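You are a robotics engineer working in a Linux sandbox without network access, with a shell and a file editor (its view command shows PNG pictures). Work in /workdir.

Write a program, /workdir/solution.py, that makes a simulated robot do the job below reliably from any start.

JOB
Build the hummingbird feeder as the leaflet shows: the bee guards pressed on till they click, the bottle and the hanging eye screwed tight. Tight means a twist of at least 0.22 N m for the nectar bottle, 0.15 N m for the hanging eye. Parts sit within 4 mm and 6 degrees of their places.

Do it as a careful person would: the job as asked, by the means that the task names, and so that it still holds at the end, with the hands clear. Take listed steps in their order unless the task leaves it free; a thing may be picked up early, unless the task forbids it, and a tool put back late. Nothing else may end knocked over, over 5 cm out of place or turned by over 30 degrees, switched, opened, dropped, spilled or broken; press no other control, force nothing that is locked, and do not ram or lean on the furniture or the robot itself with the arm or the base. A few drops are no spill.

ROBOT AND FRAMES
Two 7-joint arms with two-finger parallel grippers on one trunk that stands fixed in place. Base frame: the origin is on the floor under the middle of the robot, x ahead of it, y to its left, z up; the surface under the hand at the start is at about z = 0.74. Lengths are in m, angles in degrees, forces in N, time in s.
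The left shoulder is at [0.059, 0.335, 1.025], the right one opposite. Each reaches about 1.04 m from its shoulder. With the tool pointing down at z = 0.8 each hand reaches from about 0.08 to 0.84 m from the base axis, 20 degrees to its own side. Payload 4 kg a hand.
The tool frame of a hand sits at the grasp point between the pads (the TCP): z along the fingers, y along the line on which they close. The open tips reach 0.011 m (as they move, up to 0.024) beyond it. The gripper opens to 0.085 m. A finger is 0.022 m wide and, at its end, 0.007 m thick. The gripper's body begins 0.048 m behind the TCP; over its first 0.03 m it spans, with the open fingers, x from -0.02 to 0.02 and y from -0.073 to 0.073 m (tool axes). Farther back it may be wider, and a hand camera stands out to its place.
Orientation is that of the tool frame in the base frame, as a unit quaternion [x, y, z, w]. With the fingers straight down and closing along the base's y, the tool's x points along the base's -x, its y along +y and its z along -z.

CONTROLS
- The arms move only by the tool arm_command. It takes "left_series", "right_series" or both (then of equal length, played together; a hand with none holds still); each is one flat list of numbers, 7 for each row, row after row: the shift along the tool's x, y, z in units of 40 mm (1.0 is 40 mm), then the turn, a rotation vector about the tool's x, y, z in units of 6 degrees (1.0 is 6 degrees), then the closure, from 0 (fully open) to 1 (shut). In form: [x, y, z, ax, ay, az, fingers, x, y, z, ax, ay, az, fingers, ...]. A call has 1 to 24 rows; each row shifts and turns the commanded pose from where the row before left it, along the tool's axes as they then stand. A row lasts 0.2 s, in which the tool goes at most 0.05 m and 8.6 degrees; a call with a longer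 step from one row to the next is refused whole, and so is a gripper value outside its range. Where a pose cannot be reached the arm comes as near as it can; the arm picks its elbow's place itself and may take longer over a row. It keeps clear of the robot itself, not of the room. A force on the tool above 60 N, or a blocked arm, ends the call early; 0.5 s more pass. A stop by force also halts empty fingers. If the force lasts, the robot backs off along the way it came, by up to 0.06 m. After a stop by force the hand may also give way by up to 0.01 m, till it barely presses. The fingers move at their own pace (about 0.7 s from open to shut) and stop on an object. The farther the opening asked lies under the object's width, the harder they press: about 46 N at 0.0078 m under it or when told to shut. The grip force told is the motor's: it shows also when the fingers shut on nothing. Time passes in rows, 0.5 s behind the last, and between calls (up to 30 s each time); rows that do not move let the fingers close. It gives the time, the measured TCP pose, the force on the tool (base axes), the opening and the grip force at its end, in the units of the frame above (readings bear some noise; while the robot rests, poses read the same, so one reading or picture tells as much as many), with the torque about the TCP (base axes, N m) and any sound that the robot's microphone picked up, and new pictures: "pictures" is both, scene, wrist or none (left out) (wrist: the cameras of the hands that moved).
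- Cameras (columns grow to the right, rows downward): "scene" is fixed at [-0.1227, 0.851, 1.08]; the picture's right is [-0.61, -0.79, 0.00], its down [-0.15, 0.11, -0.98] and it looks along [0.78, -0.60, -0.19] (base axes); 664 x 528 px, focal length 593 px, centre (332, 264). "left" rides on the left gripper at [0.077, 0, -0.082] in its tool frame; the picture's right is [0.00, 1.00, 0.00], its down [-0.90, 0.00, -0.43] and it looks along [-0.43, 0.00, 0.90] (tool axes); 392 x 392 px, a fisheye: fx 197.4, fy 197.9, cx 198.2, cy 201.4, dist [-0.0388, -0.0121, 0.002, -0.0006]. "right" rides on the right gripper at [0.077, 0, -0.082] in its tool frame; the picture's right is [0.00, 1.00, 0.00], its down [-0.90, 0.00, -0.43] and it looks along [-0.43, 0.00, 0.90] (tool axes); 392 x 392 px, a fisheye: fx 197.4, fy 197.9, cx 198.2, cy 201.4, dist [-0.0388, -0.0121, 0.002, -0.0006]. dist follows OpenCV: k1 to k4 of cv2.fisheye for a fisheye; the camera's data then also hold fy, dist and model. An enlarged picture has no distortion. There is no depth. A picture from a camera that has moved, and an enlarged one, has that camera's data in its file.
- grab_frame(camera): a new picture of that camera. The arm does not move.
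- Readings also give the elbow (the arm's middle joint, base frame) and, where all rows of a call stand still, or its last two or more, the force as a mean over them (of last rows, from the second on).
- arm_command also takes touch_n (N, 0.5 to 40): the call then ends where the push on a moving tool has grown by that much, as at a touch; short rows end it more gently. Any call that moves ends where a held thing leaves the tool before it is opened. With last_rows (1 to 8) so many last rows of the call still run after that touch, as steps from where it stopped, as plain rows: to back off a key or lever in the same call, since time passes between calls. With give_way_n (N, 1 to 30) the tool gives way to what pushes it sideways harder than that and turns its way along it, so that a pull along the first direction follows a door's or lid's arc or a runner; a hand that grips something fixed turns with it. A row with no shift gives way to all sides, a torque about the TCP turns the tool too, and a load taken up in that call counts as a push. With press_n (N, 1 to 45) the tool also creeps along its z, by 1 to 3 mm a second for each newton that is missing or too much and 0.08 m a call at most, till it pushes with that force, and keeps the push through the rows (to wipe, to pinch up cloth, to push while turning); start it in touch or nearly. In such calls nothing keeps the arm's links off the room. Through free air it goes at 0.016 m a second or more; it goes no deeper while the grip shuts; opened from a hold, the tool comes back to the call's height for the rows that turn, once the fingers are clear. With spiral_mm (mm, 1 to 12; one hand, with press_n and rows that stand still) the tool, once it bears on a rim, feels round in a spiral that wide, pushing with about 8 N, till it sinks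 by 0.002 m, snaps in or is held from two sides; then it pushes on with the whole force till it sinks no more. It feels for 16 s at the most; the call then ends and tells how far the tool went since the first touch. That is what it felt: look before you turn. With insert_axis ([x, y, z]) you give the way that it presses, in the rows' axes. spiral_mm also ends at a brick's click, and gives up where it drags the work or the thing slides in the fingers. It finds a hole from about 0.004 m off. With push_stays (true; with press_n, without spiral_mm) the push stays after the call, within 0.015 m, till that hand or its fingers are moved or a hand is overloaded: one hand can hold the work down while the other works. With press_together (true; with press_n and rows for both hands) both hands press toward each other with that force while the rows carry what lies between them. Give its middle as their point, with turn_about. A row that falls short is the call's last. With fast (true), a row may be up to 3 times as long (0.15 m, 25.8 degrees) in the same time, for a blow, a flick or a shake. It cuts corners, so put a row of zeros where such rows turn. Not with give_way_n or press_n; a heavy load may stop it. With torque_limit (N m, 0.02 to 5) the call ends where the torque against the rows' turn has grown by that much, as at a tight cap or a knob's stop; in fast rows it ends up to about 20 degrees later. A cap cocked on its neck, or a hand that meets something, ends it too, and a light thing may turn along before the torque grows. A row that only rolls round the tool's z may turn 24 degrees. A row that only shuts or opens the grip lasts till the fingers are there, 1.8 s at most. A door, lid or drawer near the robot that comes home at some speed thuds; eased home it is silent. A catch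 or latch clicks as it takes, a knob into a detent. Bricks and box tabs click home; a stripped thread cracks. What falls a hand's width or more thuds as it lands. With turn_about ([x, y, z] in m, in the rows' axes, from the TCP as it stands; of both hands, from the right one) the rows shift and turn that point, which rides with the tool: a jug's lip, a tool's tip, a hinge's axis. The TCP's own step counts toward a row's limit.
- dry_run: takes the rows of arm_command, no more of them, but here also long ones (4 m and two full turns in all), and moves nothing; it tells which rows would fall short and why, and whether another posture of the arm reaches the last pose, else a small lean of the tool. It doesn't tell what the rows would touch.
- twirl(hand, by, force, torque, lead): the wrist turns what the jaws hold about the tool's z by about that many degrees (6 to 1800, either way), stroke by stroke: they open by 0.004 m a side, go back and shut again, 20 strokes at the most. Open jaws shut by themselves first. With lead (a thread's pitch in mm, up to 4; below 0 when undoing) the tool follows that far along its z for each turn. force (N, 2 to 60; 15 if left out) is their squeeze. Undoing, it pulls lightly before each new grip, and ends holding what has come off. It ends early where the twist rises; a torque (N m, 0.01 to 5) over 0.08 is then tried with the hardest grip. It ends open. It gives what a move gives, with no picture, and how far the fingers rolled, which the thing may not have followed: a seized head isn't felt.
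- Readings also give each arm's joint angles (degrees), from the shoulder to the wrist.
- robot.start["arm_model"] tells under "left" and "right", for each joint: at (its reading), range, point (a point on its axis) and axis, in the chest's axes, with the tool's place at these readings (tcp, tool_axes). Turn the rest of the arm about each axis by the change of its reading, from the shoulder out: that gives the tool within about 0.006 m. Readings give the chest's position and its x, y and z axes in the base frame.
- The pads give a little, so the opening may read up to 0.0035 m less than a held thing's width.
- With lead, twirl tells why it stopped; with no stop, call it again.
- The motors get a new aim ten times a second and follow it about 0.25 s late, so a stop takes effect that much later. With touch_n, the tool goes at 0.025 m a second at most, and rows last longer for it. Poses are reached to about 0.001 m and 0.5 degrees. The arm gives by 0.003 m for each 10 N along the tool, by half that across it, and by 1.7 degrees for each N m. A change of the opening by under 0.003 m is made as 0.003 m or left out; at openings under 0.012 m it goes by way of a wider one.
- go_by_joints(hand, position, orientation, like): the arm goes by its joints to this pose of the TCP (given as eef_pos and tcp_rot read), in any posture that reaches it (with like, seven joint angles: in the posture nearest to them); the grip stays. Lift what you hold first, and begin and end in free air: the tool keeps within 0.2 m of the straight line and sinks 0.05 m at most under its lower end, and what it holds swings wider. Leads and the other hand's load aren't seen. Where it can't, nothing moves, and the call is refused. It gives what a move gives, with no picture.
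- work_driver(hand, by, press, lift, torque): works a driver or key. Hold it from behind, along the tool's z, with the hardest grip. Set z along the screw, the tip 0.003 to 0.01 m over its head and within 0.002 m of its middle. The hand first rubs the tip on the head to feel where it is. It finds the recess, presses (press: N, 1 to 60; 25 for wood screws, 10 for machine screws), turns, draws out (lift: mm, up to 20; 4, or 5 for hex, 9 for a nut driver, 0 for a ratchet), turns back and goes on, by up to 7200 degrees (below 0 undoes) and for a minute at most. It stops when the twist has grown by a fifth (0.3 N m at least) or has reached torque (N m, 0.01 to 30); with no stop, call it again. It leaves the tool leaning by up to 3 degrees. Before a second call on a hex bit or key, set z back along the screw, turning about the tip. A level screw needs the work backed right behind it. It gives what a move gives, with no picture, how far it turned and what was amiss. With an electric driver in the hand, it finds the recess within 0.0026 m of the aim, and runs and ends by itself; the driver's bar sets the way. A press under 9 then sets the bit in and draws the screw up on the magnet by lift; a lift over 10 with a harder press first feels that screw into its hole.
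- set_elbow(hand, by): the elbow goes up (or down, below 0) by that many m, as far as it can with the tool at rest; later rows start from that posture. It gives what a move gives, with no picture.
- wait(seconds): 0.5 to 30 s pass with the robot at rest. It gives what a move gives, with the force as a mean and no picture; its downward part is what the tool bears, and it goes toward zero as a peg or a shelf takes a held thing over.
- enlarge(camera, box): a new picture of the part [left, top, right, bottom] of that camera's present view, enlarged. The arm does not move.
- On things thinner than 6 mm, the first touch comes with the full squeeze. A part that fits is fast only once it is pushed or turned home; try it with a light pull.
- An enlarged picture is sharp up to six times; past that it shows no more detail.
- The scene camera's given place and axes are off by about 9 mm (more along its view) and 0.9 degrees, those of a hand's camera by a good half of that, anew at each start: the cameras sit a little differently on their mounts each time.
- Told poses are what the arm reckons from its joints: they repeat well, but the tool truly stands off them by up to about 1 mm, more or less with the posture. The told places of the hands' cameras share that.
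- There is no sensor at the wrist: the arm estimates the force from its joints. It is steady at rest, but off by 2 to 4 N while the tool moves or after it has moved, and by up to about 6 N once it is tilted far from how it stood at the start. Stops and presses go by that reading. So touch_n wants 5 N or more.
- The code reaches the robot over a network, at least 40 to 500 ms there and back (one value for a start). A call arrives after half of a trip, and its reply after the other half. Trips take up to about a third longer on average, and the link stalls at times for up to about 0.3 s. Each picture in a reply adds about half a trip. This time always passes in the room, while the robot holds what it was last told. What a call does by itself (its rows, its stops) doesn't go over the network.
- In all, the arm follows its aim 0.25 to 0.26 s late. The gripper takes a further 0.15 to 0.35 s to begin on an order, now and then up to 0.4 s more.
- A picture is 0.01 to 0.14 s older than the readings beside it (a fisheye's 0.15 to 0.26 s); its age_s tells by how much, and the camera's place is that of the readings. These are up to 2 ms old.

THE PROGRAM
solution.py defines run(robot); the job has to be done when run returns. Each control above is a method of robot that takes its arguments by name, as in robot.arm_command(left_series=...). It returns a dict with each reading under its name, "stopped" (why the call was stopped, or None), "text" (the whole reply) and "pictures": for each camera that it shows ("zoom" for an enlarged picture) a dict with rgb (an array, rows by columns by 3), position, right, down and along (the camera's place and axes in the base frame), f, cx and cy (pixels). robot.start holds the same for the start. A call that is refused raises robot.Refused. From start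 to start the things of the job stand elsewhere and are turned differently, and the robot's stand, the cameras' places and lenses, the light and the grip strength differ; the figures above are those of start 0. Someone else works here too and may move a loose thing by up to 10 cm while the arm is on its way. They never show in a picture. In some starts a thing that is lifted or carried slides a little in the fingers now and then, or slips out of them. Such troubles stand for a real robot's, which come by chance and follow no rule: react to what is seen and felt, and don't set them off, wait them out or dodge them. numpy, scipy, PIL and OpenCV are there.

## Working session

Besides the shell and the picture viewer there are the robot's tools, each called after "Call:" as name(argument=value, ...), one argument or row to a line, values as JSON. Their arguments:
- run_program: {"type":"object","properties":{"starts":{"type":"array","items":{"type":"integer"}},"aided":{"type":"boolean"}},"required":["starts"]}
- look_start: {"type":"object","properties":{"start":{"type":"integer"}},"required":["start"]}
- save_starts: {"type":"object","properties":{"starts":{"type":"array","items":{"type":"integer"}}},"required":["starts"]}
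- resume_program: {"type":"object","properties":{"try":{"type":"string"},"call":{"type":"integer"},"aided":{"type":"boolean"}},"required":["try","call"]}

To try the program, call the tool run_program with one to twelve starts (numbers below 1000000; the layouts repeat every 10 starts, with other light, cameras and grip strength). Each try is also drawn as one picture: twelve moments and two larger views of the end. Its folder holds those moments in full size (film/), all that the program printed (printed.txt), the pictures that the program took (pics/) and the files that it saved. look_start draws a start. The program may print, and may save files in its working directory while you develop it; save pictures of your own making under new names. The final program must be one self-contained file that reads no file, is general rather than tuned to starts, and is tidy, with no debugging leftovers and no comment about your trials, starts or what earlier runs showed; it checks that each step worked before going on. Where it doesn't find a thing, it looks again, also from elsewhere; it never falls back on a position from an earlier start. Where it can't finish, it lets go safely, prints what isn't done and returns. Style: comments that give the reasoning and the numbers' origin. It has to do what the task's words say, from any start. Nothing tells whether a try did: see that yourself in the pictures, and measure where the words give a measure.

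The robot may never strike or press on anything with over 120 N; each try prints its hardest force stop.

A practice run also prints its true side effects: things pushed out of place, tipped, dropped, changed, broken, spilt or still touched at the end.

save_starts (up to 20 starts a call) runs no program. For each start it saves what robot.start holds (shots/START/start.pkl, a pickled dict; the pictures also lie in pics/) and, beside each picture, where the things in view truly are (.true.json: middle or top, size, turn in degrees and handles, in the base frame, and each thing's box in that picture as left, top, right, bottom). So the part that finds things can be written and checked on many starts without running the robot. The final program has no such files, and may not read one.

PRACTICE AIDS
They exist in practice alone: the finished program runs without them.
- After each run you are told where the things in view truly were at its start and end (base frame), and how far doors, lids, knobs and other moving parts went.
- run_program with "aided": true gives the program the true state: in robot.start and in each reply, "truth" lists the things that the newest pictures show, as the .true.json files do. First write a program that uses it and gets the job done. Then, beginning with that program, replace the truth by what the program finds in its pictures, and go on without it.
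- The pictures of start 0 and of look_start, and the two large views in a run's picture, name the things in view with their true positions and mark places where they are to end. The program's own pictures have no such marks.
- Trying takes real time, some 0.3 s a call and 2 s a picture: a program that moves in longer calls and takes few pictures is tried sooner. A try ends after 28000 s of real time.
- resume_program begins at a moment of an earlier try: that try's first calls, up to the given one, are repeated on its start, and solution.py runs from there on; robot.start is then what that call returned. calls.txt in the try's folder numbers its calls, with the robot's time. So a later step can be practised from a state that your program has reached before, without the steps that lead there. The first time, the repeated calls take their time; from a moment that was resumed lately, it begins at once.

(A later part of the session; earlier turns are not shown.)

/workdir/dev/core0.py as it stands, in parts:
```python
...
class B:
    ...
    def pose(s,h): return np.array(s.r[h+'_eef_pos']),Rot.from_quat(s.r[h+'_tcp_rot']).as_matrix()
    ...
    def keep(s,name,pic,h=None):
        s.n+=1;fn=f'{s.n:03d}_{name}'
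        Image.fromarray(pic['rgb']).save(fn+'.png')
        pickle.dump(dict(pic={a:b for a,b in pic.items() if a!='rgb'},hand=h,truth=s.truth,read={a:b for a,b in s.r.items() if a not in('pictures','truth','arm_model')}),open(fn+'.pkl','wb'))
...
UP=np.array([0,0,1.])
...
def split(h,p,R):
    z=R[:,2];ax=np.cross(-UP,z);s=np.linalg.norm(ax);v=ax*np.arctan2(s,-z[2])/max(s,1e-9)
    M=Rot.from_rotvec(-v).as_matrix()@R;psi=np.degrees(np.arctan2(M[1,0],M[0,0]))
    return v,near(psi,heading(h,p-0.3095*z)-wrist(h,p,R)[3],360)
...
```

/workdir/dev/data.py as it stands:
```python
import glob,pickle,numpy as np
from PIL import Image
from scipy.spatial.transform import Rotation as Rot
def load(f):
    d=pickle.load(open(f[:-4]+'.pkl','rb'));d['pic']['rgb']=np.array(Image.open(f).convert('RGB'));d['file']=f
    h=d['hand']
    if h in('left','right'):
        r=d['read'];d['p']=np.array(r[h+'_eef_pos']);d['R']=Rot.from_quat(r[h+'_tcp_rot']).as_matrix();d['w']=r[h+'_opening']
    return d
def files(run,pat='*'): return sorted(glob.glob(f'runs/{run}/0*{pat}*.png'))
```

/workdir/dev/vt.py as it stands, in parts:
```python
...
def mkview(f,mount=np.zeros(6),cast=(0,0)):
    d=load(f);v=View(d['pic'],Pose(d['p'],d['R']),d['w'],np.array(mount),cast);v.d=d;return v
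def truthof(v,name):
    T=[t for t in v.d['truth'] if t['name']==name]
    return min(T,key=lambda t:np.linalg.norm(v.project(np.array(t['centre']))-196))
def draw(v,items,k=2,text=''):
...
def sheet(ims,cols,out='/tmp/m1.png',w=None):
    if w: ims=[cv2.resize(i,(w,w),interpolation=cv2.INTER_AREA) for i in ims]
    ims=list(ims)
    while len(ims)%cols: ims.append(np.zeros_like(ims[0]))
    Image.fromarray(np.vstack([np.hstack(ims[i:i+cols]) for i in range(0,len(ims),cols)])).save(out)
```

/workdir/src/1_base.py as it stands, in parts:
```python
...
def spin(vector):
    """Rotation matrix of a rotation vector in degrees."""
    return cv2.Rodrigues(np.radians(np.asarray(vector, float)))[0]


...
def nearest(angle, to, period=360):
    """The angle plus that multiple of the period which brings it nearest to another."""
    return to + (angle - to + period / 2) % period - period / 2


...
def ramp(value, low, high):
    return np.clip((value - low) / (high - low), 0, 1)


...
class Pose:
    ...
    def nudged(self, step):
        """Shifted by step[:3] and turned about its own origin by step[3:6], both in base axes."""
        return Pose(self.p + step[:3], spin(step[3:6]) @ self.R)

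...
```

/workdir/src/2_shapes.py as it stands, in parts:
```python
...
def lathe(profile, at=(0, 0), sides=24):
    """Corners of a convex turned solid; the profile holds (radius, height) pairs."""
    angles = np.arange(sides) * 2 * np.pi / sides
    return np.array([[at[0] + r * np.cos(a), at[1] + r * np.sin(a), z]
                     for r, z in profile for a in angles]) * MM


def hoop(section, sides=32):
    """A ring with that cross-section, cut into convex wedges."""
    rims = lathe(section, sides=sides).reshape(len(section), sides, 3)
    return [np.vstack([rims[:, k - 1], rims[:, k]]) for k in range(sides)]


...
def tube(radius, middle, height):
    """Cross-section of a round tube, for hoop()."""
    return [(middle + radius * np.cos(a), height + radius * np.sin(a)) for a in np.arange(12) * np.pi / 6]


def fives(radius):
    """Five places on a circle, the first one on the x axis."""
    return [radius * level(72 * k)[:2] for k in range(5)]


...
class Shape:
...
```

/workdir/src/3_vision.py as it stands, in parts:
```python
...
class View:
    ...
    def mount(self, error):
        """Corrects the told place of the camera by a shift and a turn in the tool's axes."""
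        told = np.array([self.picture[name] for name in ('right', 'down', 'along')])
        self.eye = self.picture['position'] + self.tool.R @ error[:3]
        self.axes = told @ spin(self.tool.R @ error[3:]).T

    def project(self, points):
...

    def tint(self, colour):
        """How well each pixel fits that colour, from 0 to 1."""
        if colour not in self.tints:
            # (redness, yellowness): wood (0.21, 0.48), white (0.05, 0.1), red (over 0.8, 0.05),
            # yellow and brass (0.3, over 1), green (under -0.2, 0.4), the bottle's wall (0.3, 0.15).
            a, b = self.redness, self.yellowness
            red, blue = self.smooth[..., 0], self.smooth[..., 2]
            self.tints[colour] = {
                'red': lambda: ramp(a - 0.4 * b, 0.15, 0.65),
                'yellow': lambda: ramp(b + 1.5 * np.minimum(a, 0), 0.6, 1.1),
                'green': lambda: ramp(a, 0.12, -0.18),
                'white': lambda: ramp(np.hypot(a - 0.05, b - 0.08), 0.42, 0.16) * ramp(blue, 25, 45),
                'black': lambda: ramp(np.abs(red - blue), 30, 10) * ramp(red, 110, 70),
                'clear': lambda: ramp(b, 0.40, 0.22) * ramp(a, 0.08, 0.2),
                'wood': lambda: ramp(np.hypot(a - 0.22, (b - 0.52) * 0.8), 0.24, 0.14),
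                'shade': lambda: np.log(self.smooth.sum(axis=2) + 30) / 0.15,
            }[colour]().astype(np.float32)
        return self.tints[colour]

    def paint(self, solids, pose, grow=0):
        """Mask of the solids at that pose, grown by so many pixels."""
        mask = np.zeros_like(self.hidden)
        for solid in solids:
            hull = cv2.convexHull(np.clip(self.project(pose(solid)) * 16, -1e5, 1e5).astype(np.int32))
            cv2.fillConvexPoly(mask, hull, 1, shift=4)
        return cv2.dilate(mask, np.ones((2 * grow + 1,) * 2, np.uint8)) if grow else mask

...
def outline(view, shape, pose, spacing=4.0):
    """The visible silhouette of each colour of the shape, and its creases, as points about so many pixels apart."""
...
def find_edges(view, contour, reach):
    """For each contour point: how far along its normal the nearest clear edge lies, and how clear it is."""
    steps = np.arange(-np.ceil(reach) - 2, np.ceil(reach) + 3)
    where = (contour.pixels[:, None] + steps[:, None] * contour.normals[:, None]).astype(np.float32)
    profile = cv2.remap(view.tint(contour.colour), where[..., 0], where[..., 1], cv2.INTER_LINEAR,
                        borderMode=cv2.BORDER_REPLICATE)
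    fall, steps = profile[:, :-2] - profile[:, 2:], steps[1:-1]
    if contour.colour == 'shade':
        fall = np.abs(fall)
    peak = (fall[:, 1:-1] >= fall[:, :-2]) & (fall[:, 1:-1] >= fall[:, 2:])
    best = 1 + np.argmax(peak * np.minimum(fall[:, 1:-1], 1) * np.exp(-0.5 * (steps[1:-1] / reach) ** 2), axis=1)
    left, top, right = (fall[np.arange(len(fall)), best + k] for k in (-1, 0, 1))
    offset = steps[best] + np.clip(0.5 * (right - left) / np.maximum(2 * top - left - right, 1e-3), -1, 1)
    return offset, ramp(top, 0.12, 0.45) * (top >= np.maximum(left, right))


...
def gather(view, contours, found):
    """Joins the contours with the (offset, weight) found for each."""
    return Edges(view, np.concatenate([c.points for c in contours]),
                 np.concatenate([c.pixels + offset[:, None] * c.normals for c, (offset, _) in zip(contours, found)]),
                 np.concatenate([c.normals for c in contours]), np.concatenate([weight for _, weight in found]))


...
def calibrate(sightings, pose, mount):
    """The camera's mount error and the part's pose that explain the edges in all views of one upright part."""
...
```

View /tmp/m1.png

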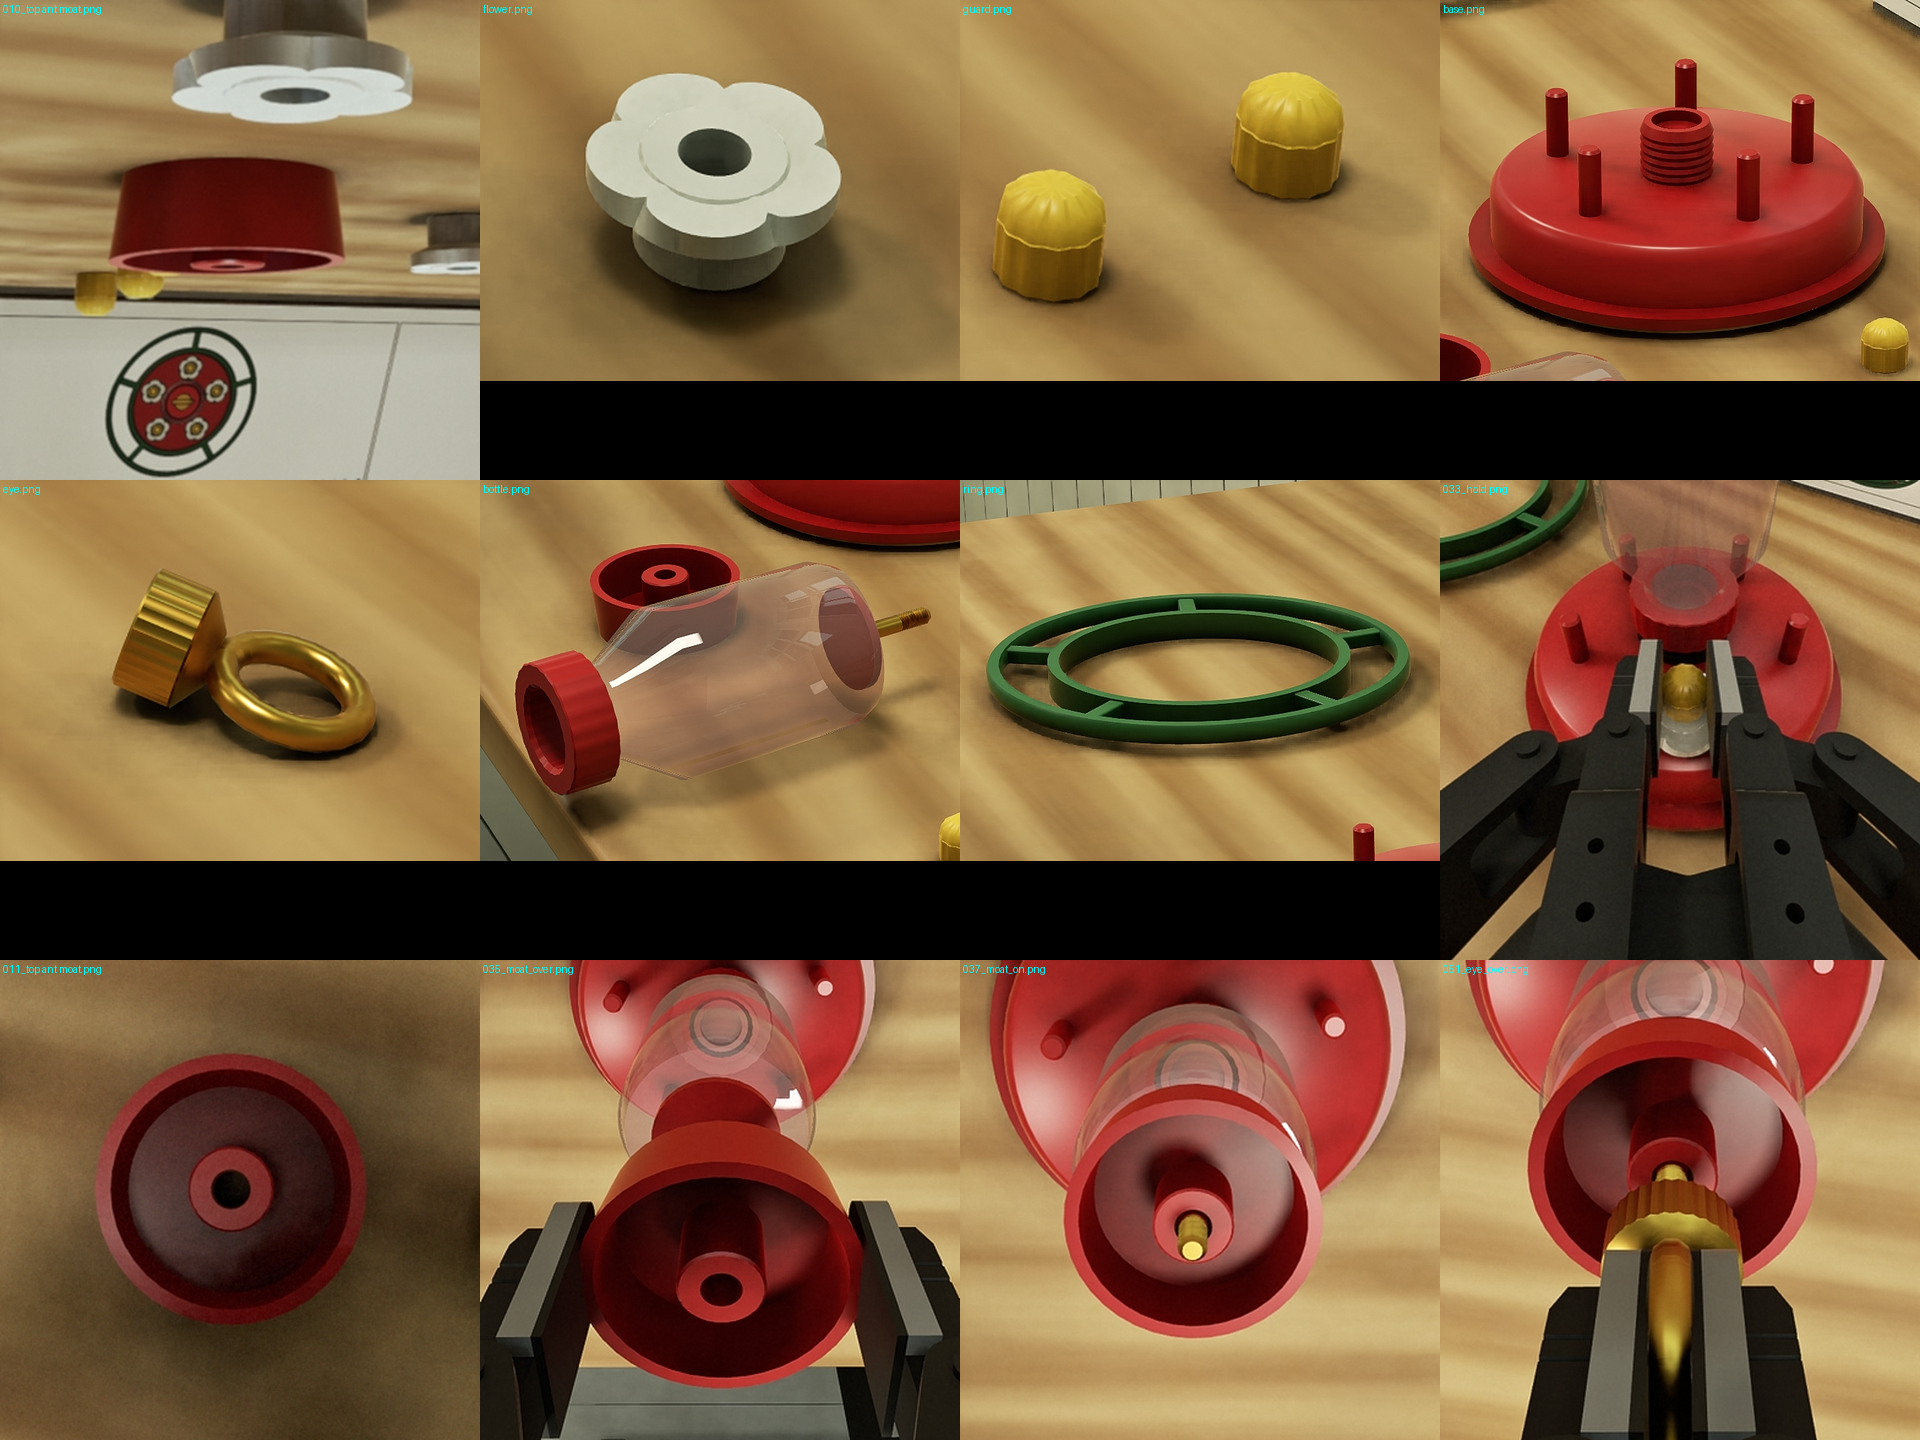

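```bash
cd /workdir && cat > dev/shapefit.py <<'EOF'
from vt import *
from scipy.optimize import least_squares
from scipy.sparse import lil_matrix
Pose.__call__=lambda s,p: np.asarray(p)[...,:3]@s.R.T+s.p
_lathe=lathe
def aug(build,P,keys):
    S=build(P);D=[build({**P,k:P[k]+0.01}) for k in keys]
    sol={c:[np.hstack([s]+[(d.solids[c][i]-s)/0.01 for d in D]) for i,s in enumerate(L)] for c,L in S.solids.items()}
    cre=[np.hstack([_lathe([(r,z)],(x,y),32)]+[(_lathe([(d.creases[i][3],d.creases[i][2])],d.creases[i][:2],32)-_lathe([(r,z)],(x,y),32))/0.01 for d in D]) for i,(x,y,z,r) in enumerate(S.creases)]
    return sol,cre
def edges_aug(v,A,pose,reach):
    sol,cre=A;cs=outline(v,Shape(sol),pose) if sol else []
    for c in cre: cs+=outline(v,Shape({'shade':[c]}),pose)
    return gather(v,cs,[find_edges(v,c,reach) for c in cs])
def shapefit(build,P,keys,groups,freemount=False,rounds=(6,4,3,2),prior=1.0):
    # groups: dict(views, pose, mount, dof)
    P=dict(P);K=len(keys)
    for reach in rounds:
        A=aug(build,P,keys);Hs=np.eye(K+1)/prior**2;gs=np.zeros(K+1);keep=[];allr=[]
        for g in groups:
            for v in g['views']: v.mount(g['mount'])
            E=[edges_aug(v,A,g['pose'],reach) for v in g['views']]
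            sp=np.array(([0.006]*3+[0.7]*3 if freemount else [0]*6)+list(g['dof']),float);fr=np.flatnonzero(sp)
            def miss(x,d):
                out=[]
                for e in E:
                    e.view.mount(g['mount']+x[:6]);X=e.points[:,:3]+np.einsum('nkj,k->nj',e.points[:,3:].reshape(-1,K,3),d[:K])
                    out.append(np.sum((e.pixels-e.view.project(g['pose'].nudged(x[6:])(X)))*e.normals,1)-d[K])
                return np.concatenate(out)
            r=miss(np.zeros(12),np.zeros(K+1));w=np.concatenate([e.weight for e in E]);w=w/(1+(r/(reach/2))**2)**2*100*len(E)/len(w);allr.append(r[w>0.05*w.max()])
            Jx=np.stack([(miss(0.01*sp*(np.arange(12)==k),np.zeros(K+1))-r)/0.01 for k in fr],1);Jd=np.stack([(miss(np.zeros(12),0.01*(np.arange(K+1)==k))-r)/0.01 for k in range(K+1)],1)
            Hxx=Jx.T@(Jx*w[:,None])+np.eye(len(fr));Hxd=Jx.T@(Jd*w[:,None]);gx=Jx.T@(r*w);Hi=np.linalg.inv(Hxx)
            Hs+=Jd.T@(Jd*w[:,None])-Hxd.T@Hi@Hxd;gs+=Jd.T@(r*w)-Hxd.T@Hi@gx;keep.append((g,sp,fr,Hi,Hxd,gx))
        d=-np.linalg.solve(Hs,gs)
        for k,x in zip(keys,d): P[k]=round(float(P[k]+x),3)
        for g,sp,fr,Hi,Hxd,gx in keep:
            x=np.zeros(12);x[fr]=-Hi@(gx+Hxd@d)*sp[fr];g['mount']=g['mount']+x[:6];g['pose']=g['pose'].nudged(x[6:])
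            for v in g['views']: v.mount(g['mount'])
        print('res %.2f fat %.2f'%(np.median(np.abs(np.concatenate(allr))),d[K]),{k:round(P[k],2) for k in keys})
    print('sd',dict(zip(keys,np.sqrt(np.diag(np.linalg.inv(Hs))).round(2).tolist())))
    return P
EOF
cat > dev/t_fl.py <<'EOF'
from shapefit import *
def flower(P):
    return Shape({'white':[lathe([(9.6,0),(9.6,10)]),lathe([(P['rc'],P['zc']),(P['rc2'],P['zt'])],sides=40)]+[lathe([(P['rp'],P['zp']),(P['rp'],P['zt'])],at) for at in fives(P['dp'])]},[(0,0,P['zt'],P['rh'])],72)
P=dict(dp=8.3,rp=7.5,zp=10,zt=14,rh=4.4,rc=14.8,zc=10,rc2=12)
M=pickle.load(open('/tmp/mounts.pkl','rb'));G=[]
for (s,h),m in M.items():
    V=[mkview(f) for f in files(f'011_start{s}','cal')];V=[v for v in V if v.d['hand']==h]
    t=truthof(V[0],'feeder flower');g=Pose(np.array(t['centre'])*FLAT+UP*0.74,spin(UP*(t['yaw']-18)));S=flower(P)
    F=[fit(v,S,g,0.016,[0,36] if s==43 else [0]) for v in V];m,pose,res=calibrate([f.edges for f in F],F[0].pose,np.zeros(6));pose.p[2]=0.74
    F=[fit(v,S,pose,0.004) for v in V];m,pose,res=calibrate([f.edges for f in F],pose,m);m[2]+=pose.p[2]-0.74;pose.p[2]=0.74
    G.append(dict(views=V,pose=pose,mount=m,dof=[.02,.02,0,0,0,10],key=(s,h),g=g))
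P=shapefit(flower,P,['dp','rp','zp','rh','rc','zc'],G,True,(8,6,4,3,3,2,2))
for g in G: print(g['key'],(g['mount'][:3]*1e3).round(1),g['mount'][3:].round(2),((g['pose'].p-g['g'].p)*1e3).round(1),round(nearest(g['pose'].yaw-g['g'].yaw,0,72),1),[round(fit(v,flower(P),g['pose'],0.002).support,2) for v in g['views']])
print(np.mean([g['mount'] for g in G],0))
pickle.dump({g['key']:g['mount'] for g in G},open('/tmp/mounts2.pkl','wb'))
sheet([draw(v,[(flower(P),g['pose'])],3)[250:930,250:930] for g in G[5:9] for v in g['views'][:2]],4,w=480)
EOF
python3 dev/t_fl.py
```

```text
res 1.92 fat 0.34 {'dp': 7.68, 'rp': 8.43, 'zp': 10.81, 'rh': 4.33, 'rc': 15.18, 'zc': 10.34}
res 0.95 fat 0.21 {'dp': 7.56, 'rp': 8.64, 'zp': 10.99, 'rh': 4.35, 'rc': 15.27, 'zc': 10.32}
res 0.76 fat 0.11 {'dp': 7.56, 'rp': 8.68, 'zp': 11.07, 'rh': 4.37, 'rc': 15.31, 'zc': 10.28}
res 0.65 fat 0.01 {'dp': 7.57, 'rp': 8.7, 'zp': 11.12, 'rh': 4.39, 'rc': 15.35, 'zc': 10.24}
res 0.60 fat 0.02 {'dp': 7.57, 'rp': 8.72, 'zp': 11.14, 'rh': 4.4, 'rc': 15.37, 'zc': 10.21}
res 0.49 fat -0.02 {'dp': 7.58, 'rp': 8.73, 'zp': 11.16, 'rh': 4.41, 'rc': 15.39, 'zc': 10.19}
res 0.46 fat -0.05 {'dp': 7.58, 'rp': 8.74, 'zp': 11.17, 'rh': 4.42, 'rc': 15.41, 'zc': 10.17}
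sd {'dp': 0.03, 'rp': 0.04, 'zp': 0.04, 'rh': 0.03, 'rc': 0.03, 'zc': 0.03}
(40, 'right') [-2.5 -9.9  3.1] [0.37 0.55 0.16] [-0.5  2.2  0. ] -0.5 [0.94, 0.95, 0.92, 0.96]
(41, 'right') [-2.  -0.6  5.4] [-0.81 -0.88 -0.12] [-0.5 -0.7  0. ] 0.6 [0.92, 0.92, 0.94, 0.95, 0.93]
(41, 'left') [ 4.5 -1.5  6.5] [ 0.68 -1.31 -0.61] [-0.1  0.6  0. ] 1.0 [0.91, 0.94, 0.93, 0.95, 0.93]
(42, 'right') [-0.3  3.3 -0.3] [-0.2   0.85  0.63] [-0.2 -0.6  0. ] -0.6 [0.91, 0.93, 0.93, 0.95]
(42, 'left') [-2.6 -0.2  6. ] [-0.25  0.68  0.51] [ 0.  -0.7  0. ] -0.2 [0.92, 0.95, 0.92, 0.95]
(43, 'right') [ 0.8 -8.   5.9] [-0.57  0.08 -0.91] [1.1 0.7 0. ] 0.2 [0.92, 0.92, 0.93, 0.91]
(43, 'left') [-9.5  1.7  7. ] [1.17 0.67 0.16] [-0.4 -0.5  0. ] 0.1 [0.95, 0.93, 0.91, 0.94]
(44, 'right') [-3.4 -0.8  0.6] [-0.79 -0.07 -0.94] [1.2 0.9 0. ] 0.6 [0.93, 0.92, 0.95, 0.94]
(44, 'left') [1.1 5.3 4.9] [-0.01  0.64 -0.03] [-0.3  0.   0. ] 0.1 [0.93, 0.94, 0.93, 0.96]
(45, 'right') [-2.  -1.8  3.4] [-0.06 -1.45  0.16] [ 0.4 -1.3  0. ] 0.3 [0.94, 0.93, 0.91, 0.96, 0.92]
(45, 'left') [ 0.8 -1.4 -3.7] [-0.62  0.51  0.59] [-0.4  0.8  0. ] 0.2 [0.92, 0.92, 0.96, 0.95, 0.93]
(46, 'right') [ 5.  -3.3 -1.3] [-0.41 -0.25  0.2 ] [ 1.3 -1.1  0. ] -0.3 [0.96, 0.93, 0.94, 0.94]
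(46, 'left') [  3.8  -1.7 -12.8] [-0.08  1.11 -0.11] [0.4 0.  0. ] -0.2 [0.93, 0.93, 0.95, 0.94, 0.96]
(47, 'right') [ 2.3 -1.3  0.6] [-0.32  0.2  -0.12] [-0.  -0.5  0. ] -0.3 [0.93, 0.95, 0.91, 0.96, 0.82]
(47, 'left') [-4.2  2.1  1.6] [-0.26 -0.24  0.47] [ 0.  -0.5  0. ] 0.1 [0.91, 0.94, 0.85, 0.84, 0.93]
(48, 'right') [-2.  -2.1  7.3] [-0.51  0.49 -0.22] [-0.2  1.1  0. ] -0.1 [0.93, 0.93, 0.92, 0.92]
(49, 'right') [ 3.7 -5.9 -4.7] [-0.47  0.11 -0.46] [ 0.9 -0.1  0. ] -0.3 [0.94, 0.92, 0.94, 0.94, 0.96]
[-0.00038992 -0.00152283  0.00173077 -0.18405009  0.09896278 -0.03807558]
```

View /tmp/m1.png

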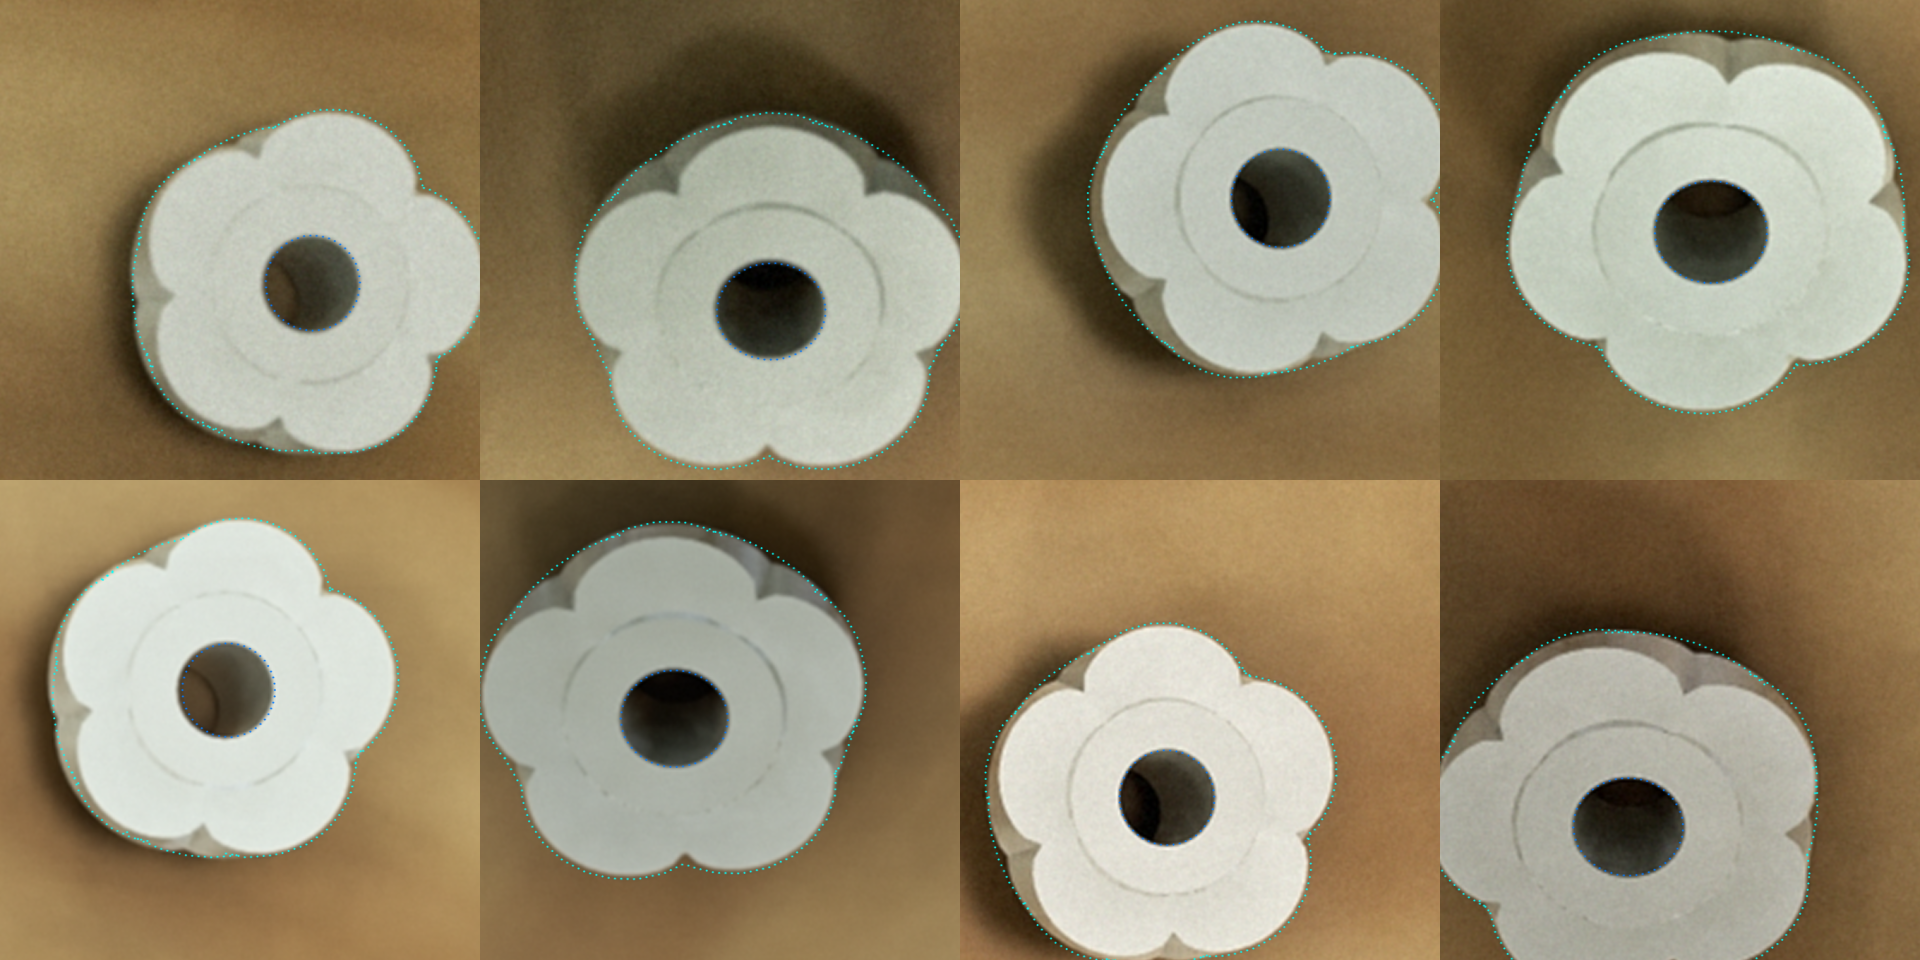

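```bash
cd /workdir && cat > dev/t_sh.py <<'EOF'
from shapefit import *
M=pickle.load(open('/tmp/mounts2.pkl','rb'))
def views(pat,runs=('011_start4*',)):
    out=[]
    for r in runs:
        for f in sorted(glob.glob(f'runs/{r}/0*_{pat}.png')):
            s=int(f.split('/')[1].split('start')[1]);d=load(f)
            if d['hand']=='scene': continue
            m=M.get((s,d['hand'])) if f.startswith('runs/011') else None
            v=mkview(f,m if m is not None else np.zeros(6));v.m=m if m is not None else np.zeros(6);v.cal=m is not None
            if v.eye[2]>0.8: out.append(v)
    return out
def go(build,P,keys,sets,name,mk,turns=(0,),dof=None,rounds=(8,6,4,3,2,2),crop=None,minsup=0.2):
    G=[]
    for V in sets:
        for v in V:
            try: t=truthof(v,name)
            except ValueError: continue
            if np.abs(v.project(np.array(t['centre']))-196).max()>120: continue
            f=fit(v,build(P),mk(t),0.005 if v.cal else 0.014,turns)
            if f.support>minsup: G.append(dict(views=[v],pose=f.pose,mount=v.m,dof=dof or [.02,.02,0.0003 if v.cal else 0.01,0,0,10 if build(P).period else 0]))
    print(name,len(G));P=shapefit(build,P,keys,G,False,rounds,2.0)
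    print([round(fit(g['views'][0],build(P),g['pose'],0.002).support,2) for g in G])
    idx=np.linspace(0,len(G)-1,4).astype(int)
    return [draw(G[i]['views'][0],[(build(P),G[i]['pose'])]) for i in idx]
up=lambda t,dy=0: Pose(np.array(t['centre'])*FLAT+UP*t['foot_top_z'][0],spin(UP*(t['yaw']+dy)))
def guard(P): return Shape({'yellow':[lathe([(P['r0'],0),(P['r0'],P['z1']),(P['r2'],12),(P['r3'],14),(1.5,15)])]})
def gasket(P): return Shape({'black':hoop([(P['ri'],0),(P['ro'],0),(P['ro'],6),(P['ri'],6)])})
def moat(P): return Shape({'red':[lathe([(P['r0'],0),(P['r1'],20)],sides=40)]},[(0,0,20,P['ri']),(0,0,P['zb'],P['rb']),(0,0,P['zb'],P['rh'])])
def base(P): return Shape({'red':[lathe([(P['rf'],P['z0']),(P['rf'],8)],sides=64),lathe([(66,8),(66,26),(65,29),(62,30)],sides=64)]},[(*at,54,P['rp']) for at in fives(P['pc'])]+[(0,0,50,P['rn']),(0,0,50,P['rni'])],72)
def ring(P): return Shape({'green':hoop([(P['bi'],0),(P['bo'],0),(P['bo'],14),(P['bi'],14)],40)+hoop(tube(P['rt'],P['rm'],P['zt']),40)+[Pose(np.zeros(3),spin(UP*72*k))(box((70,97),(-P['sw'],P['sw']),(P['s0'],P['s1']))) for k in range(5)]},[],72)
if __name__=='__main__':
    ims=[]
    ims+=go(guard,dict(r0=8,z1=9,r2=6.8,r3=4.3),['r0','z1','r2','r3'],[views('top bee guard'),views('guard_hover'),views('bee guard_hover',['010*','005*'])],'bee guard',up)
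    ims+=go(gasket,dict(ri=13.5,ro=20),['ri','ro'],[views('top gasket'),views('gasket_hover')],'gasket',up)
    ims+=go(moat,dict(r0=27,r1=27,ri=23.6,rb=8,rh=3.7,zb=20),['r0','r1','ri','rb','rh','zb'],[views('top ant moat'),views('ant moat_hover',['009*','010*'])],'ant moat',up)
    ims+=go(base,dict(rf=74,z0=4,rp=3.6,pc=46,rn=12,rni=9.5),['rf','rp','pc','rn','rni'],[views('top base')],'feeder base',lambda t:up(t,-18))
    ims+=go(ring,dict(bi=67.2,bo=72.7,rt=3.8,rm=98,zt=7,sw=4,s0=4,s1=10),['bi','bo','rt','rm','zt','sw'],[views('top ring')],'perch ring',lambda t:up(t,-18))
    sheet(ims,5,w=392)
EOF
python3 dev/t_sh.py | grep -v "^res" ; python3 dev/t_sh.py | grep -B1 "^sd"
```

```text
bee guard 27
sd {'r0': 0.12, 'z1': 0.19, 'r2': 0.15, 'r3': 2.0}
[0.98, 1.0, 0.98, 1.0, 1.0, 0.99, 1.0, 0.9, 0.99, 1.0, 1.0, 0.93, 0.78, 0.73, 0.95, 0.76, 0.79, 0.91, 0.75, 0.65, 0.87, 0.93, 0.85, 0.91, 0.9, 0.8, 0.88]
gasket 9
sd {'ri': 0.28, 'ro': 0.27}
[0.6, 0.62, 0.59, 0.62, 0.4, 0.54, 0.49, 0.49, 0.44]
ant moat 12
sd {'r0': 0.31, 'r1': 0.26, 'ri': 0.26, 'rb': 0.27, 'rh': 0.3, 'zb': 0.29}
[0.99, 0.97, 0.9, 0.92, 0.87, 0.97, 0.56, 0.64, 0.57, 0.6, 0.58, 0.6]
feeder base 4
sd {'rf': 0.75, 'rp': 0.62, 'pc': 0.18, 'rn': 0.63, 'rni': 0.63}
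[0.71, 0.72, 0.74, 0.68]
perch ring 4
sd {'bi': 0.78, 'bo': 0.74, 'rt': 0.68, 'rm': 0.76, 'zt': 1.79, 'sw': 0.81}
[0.94, 0.97, 0.97, 0.95]
res 0.73 fat 0.17 {'r0': 7.57, 'z1': 10.33, 'r2': 7.14, 'r3': 4.3}
sd {'r0': 0.12, 'z1': 0.19, 'r2': 0.15, 'r3': 2.0}
--
res 1.74 fat -1.23 {'ri': 12.49, 'ro': 20.21}
sd {'ri': 0.28, 'ro': 0.27}
--
res 0.70 fat -0.55 {'r0': 25.72, 'r1': 27.03, 'ri': 23.76, 'rb': 8.16, 'rh': 1.86, 'zb': 19.11}
sd {'r0': 0.31, 'r1': 0.26, 'ri': 0.26, 'rb': 0.27, 'rh': 0.3, 'zb': 0.29}
--
res 0.42 fat 0.30 {'rf': 73.79, 'rp': 2.63, 'pc': 45.77, 'rn': 10.72, 'rni': 8.16}
sd {'rf': 0.75, 'rp': 0.62, 'pc': 0.18, 'rn': 0.63, 'rni': 0.63}
--
res 1.34 fat 1.12 {'bi': 70.81, 'bo': 72.0, 'rt': 3.16, 'rm': 97.58, 'zt': 11.56, 'sw': 3.51}
sd {'bi': 0.78, 'bo': 0.74, 'rt': 0.68, 'rm': 0.76, 'zt': 1.79, 'sw': 0.81}
```

View /tmp/m1.png

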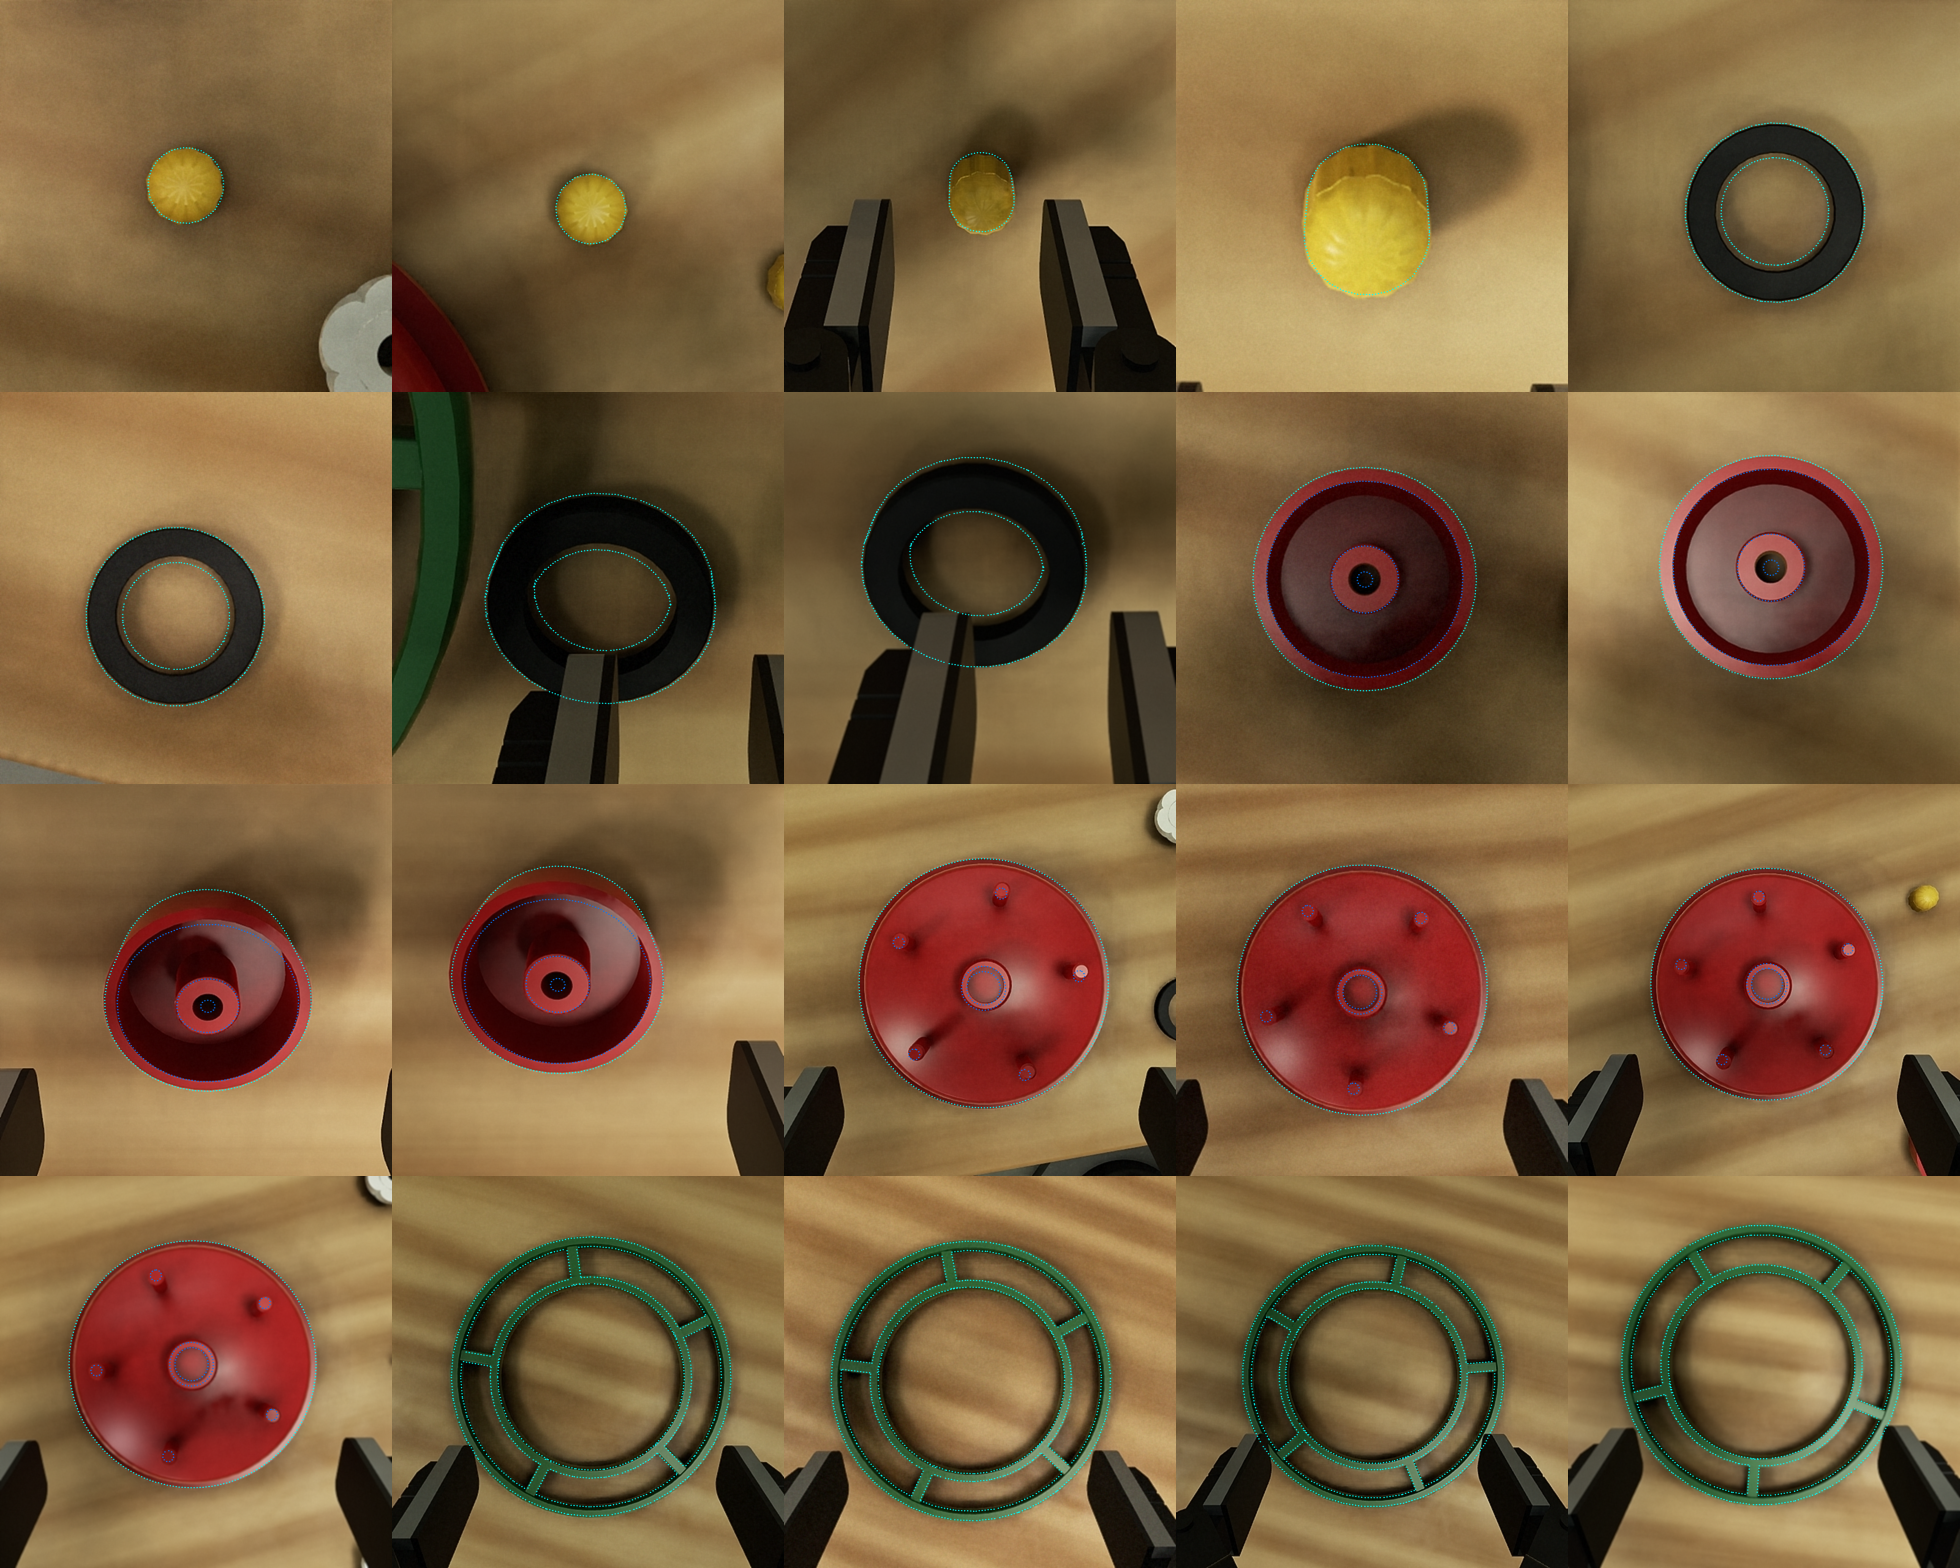

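```bash
cd /workdir && python3 - <<'EOF'
s=open('src/3_vision.py').read()
a=s.index("    def tint(self, colour):");b=s.index("    def paint(")
s=s[:a]+'''    def tint(self, colour):
        """How well each pixel fits that colour: about 0 on wood, about 1 on the part."""
        if colour not in self.tints:
            # (redness, yellowness): wood (0.21, 0.48), white (0.05, 0.1), red (over 0.8, 0.05),
            # yellow and brass (0.3, over 1), green (under -0.2, 0.4), the bottle's wall (0.3, 0.15).
            a, b, rgb = self.redness, self.yellowness, self.smooth
            tint = {
                'red': lambda: (a - 0.4 * b - 0.15) / 0.5,
                'yellow': lambda: (b + 1.5 * np.minimum(a, 0) - 0.58) / 0.5,
                'green': lambda: (0.15 - a) / 0.35,
                'white': lambda: (0.44 - np.hypot(a - 0.05, b - 0.08)) / 0.3 * ramp(rgb[..., 2], 25, 45),
                'black': lambda: np.log(100 / (rgb[..., 0] + 8)) / 0.7,
                'clear': lambda: (0.42 - b) / 0.2,
                'wood': lambda: (0.24 - np.hypot(a - 0.22, (b - 0.52) * 0.8)) / 0.1,
                'shade': lambda: np.log(rgb.sum(axis=2) + 90) / 0.1,
            }[colour]().astype(np.float32)
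            self.tints[colour] = tint if colour in ('shade', 'black') else np.clip(tint, -0.2, 1.6)
        return self.tints[colour]

'''+s[b:]
s=s.replace("    best = 1 + np.argmax(peak * np.minimum(fall[:, 1:-1], 1) * np.exp(-0.5 * (steps[1:-1] / reach) ** 2), axis=1)",
"    merit = peak * np.sqrt(np.maximum(fall[:, 1:-1], 0)) * np.exp(-0.5 * (steps[1:-1] / reach) ** 2)\n    best = 1 + np.argmax(merit, axis=1)")
open('src/3_vision.py','w').write(s)
EOF
cat > dev/t_sh2.py <<'EOF'
from t_sh import *
def rest(S,t,yaw,lean,mid):
    R=spin(UP*yaw)@spin([0,lean,0]);z=-min((s@R.T)[:,2].min() for L in S.solids.values() for s in L)
    return Pose((np.array(t['centre'])-R[:,2]*mid)*FLAT+UP*(0.74+z),R)
def eye(P): return Shape({'yellow':[lathe([(P['rn'],0),(P['rn'],P['zn']),(3,P['zc'])])]+[Pose(UP*P['zr']*MM,spin([0,90,0]))(w) for w in hoop(tube(P['rt'],P['rm'],0),24)]},[],180)
def bottle(P): return Shape({'red':[lathe([(P['rc'],0),(P['rc'],P['zc'])])],'clear':[lathe([(P['rc'],0),(P['rc'],P['zc'])]),lathe([(P['rn'],P['zc']),(29,P['zs']),(29,P['zb']),(27,P['zb']+5),(P['rt'],P['zt'])],sides=32)],'yellow':[lathe([(3,115),(3,P['ze']-2),(2,P['ze'])],sides=12)]})
def post(P): return Shape({},[(0,0,54,P['r'])])
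def neck(P): return Shape({},[(0,0,50,P['ro']),(0,0,50,P['ri'])])
def ring(P): return Shape({'green':[lathe([(P['bo'],0),(P['bo'],14)],sides=48)]+hoop(tube(P['rt'],P['rm'],P['zt']),40)+[Pose(np.zeros(3),spin(UP*72*k))(box((70,97),(-P['sw'],P['sw']),(P['s0'],P['s1']))) for k in range(5)]},[],72)
def moat(P): return Shape({'red':[lathe([(P['r0'],0),(P['r1'],20)],sides=40)]},[(0,0,20,P['ri']),(0,0,20,P['rb']),(0,0,20,P['rh'])])
if __name__=='__main__':
    ims=[]
    ims+=go(gasket,dict(ri=13.5,ro=20),['ri','ro'],[views('top gasket'),views('gasket_hover')],'gasket',up)
    ims+=go(moat,dict(r0=27,r1=27,ri=23.6,rb=8,rh=3.7,zb=20),['r0','r1','ri','rb','rh'],[views('top ant moat'),views('ant moat_hover',['009*','010*'])],'ant moat',up,rounds=(4,3,2,2))
    P=dict(rn=11,zn=11,zc=15,zr=28.5,rt=3,rm=13.25);S=eye(P)
    ims+=go(eye,P,list(P),[views('top hanging eye'),views('eye_look',['00*','010*']),views('eye_hover',['009*','010*'])],'hanging eye',lambda t:rest(S,t,t['yaw']-90,105,0.0225),dof=[.02,.02,0.004,2,2,10])
    P=dict(rc=21,zc=15,rn=17,zs=42,zb=104,rt=22,zt=113,ze=145);S=bottle(P)
    ims+=go(bottle,P,list(P),[views('top nectar bottle'),views('nectar bottle_hover',['009*','010*'])],'nectar bottle',lambda t:rest(S,t,t['yaw']+180,90,0.0725),dof=[.02,.02,0.003,0,0,10],minsup=0.1)
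    ims+=go(neck,dict(ro=11,ri=8.3),['ro','ri'],[views('gasket_on')],'feeder base',up,rounds=(4,3,2,2))
    sheet(ims,5,w=392)
EOF
python3 dev/t_sh2.py | grep -B1 -A1 "^sd"
```

```text
res 0.25 fat 0.13 {'ri': 13.81, 'ro': 19.87}
sd {'ri': 0.09, 'ro': 0.08}
[1.0, 1.0, 1.0, 1.0, 0.92, 0.83, 0.85, 0.76, 0.8]
--
res 0.87 fat 0.41 {'r0': 24.73, 'r1': 26.73, 'ri': 23.62, 'rb': 7.88, 'rh': 3.3}
sd {'r0': 0.25, 'r1': 0.22, 'ri': 0.22, 'rb': 0.22, 'rh': 0.25}
[0.95, 0.97, 0.91, 0.93, 0.87, 0.97, 0.8, 0.76, 0.83, 0.71, 0.84, 0.81]
--
res 1.03 fat 0.72 {'rn': 10.5, 'zn': 9.19, 'zc': 14.61, 'zr': 27.96, 'rt': 2.48, 'rm': 12.33}
sd {'rn': 0.1, 'zn': 0.15, 'zc': 0.31, 'zr': 0.16, 'rt': 0.09, 'rm': 0.06}
[0.85, 0.82, 0.73, 0.89, 0.82, 0.87, 0.92, 0.93, 0.92, 0.95, 0.96, 0.94, 0.7, 0.95, 0.94, 0.92, 0.94, 0.95, 0.68, 0.94, 0.93]
--
res 0.47 fat -0.17 {'rc': 22.16, 'zc': 15.79, 'rn': 12.67, 'zs': 43.61, 'zb': 107.61, 'rt': 13.28, 'zt': 118.28, 'ze': 147.28}
sd {'rc': 0.1, 'zc': 0.2, 'rn': 0.31, 'zs': 0.42, 'zb': 0.35, 'rt': 0.7, 'zt': 0.35, 'ze': 0.41}
[0.55, 0.57, 0.5, 0.6, 0.5, 0.58, 0.58, 0.54, 0.57, 0.6, 0.57, 0.54, 0.57]
--
res 1.05 fat 2.17 {'ro': 10.65, 'ri': 7.92}
sd {'ro': 0.37, 'ri': 0.37}
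[0.6, 0.59, 0.59, 0.45]
```

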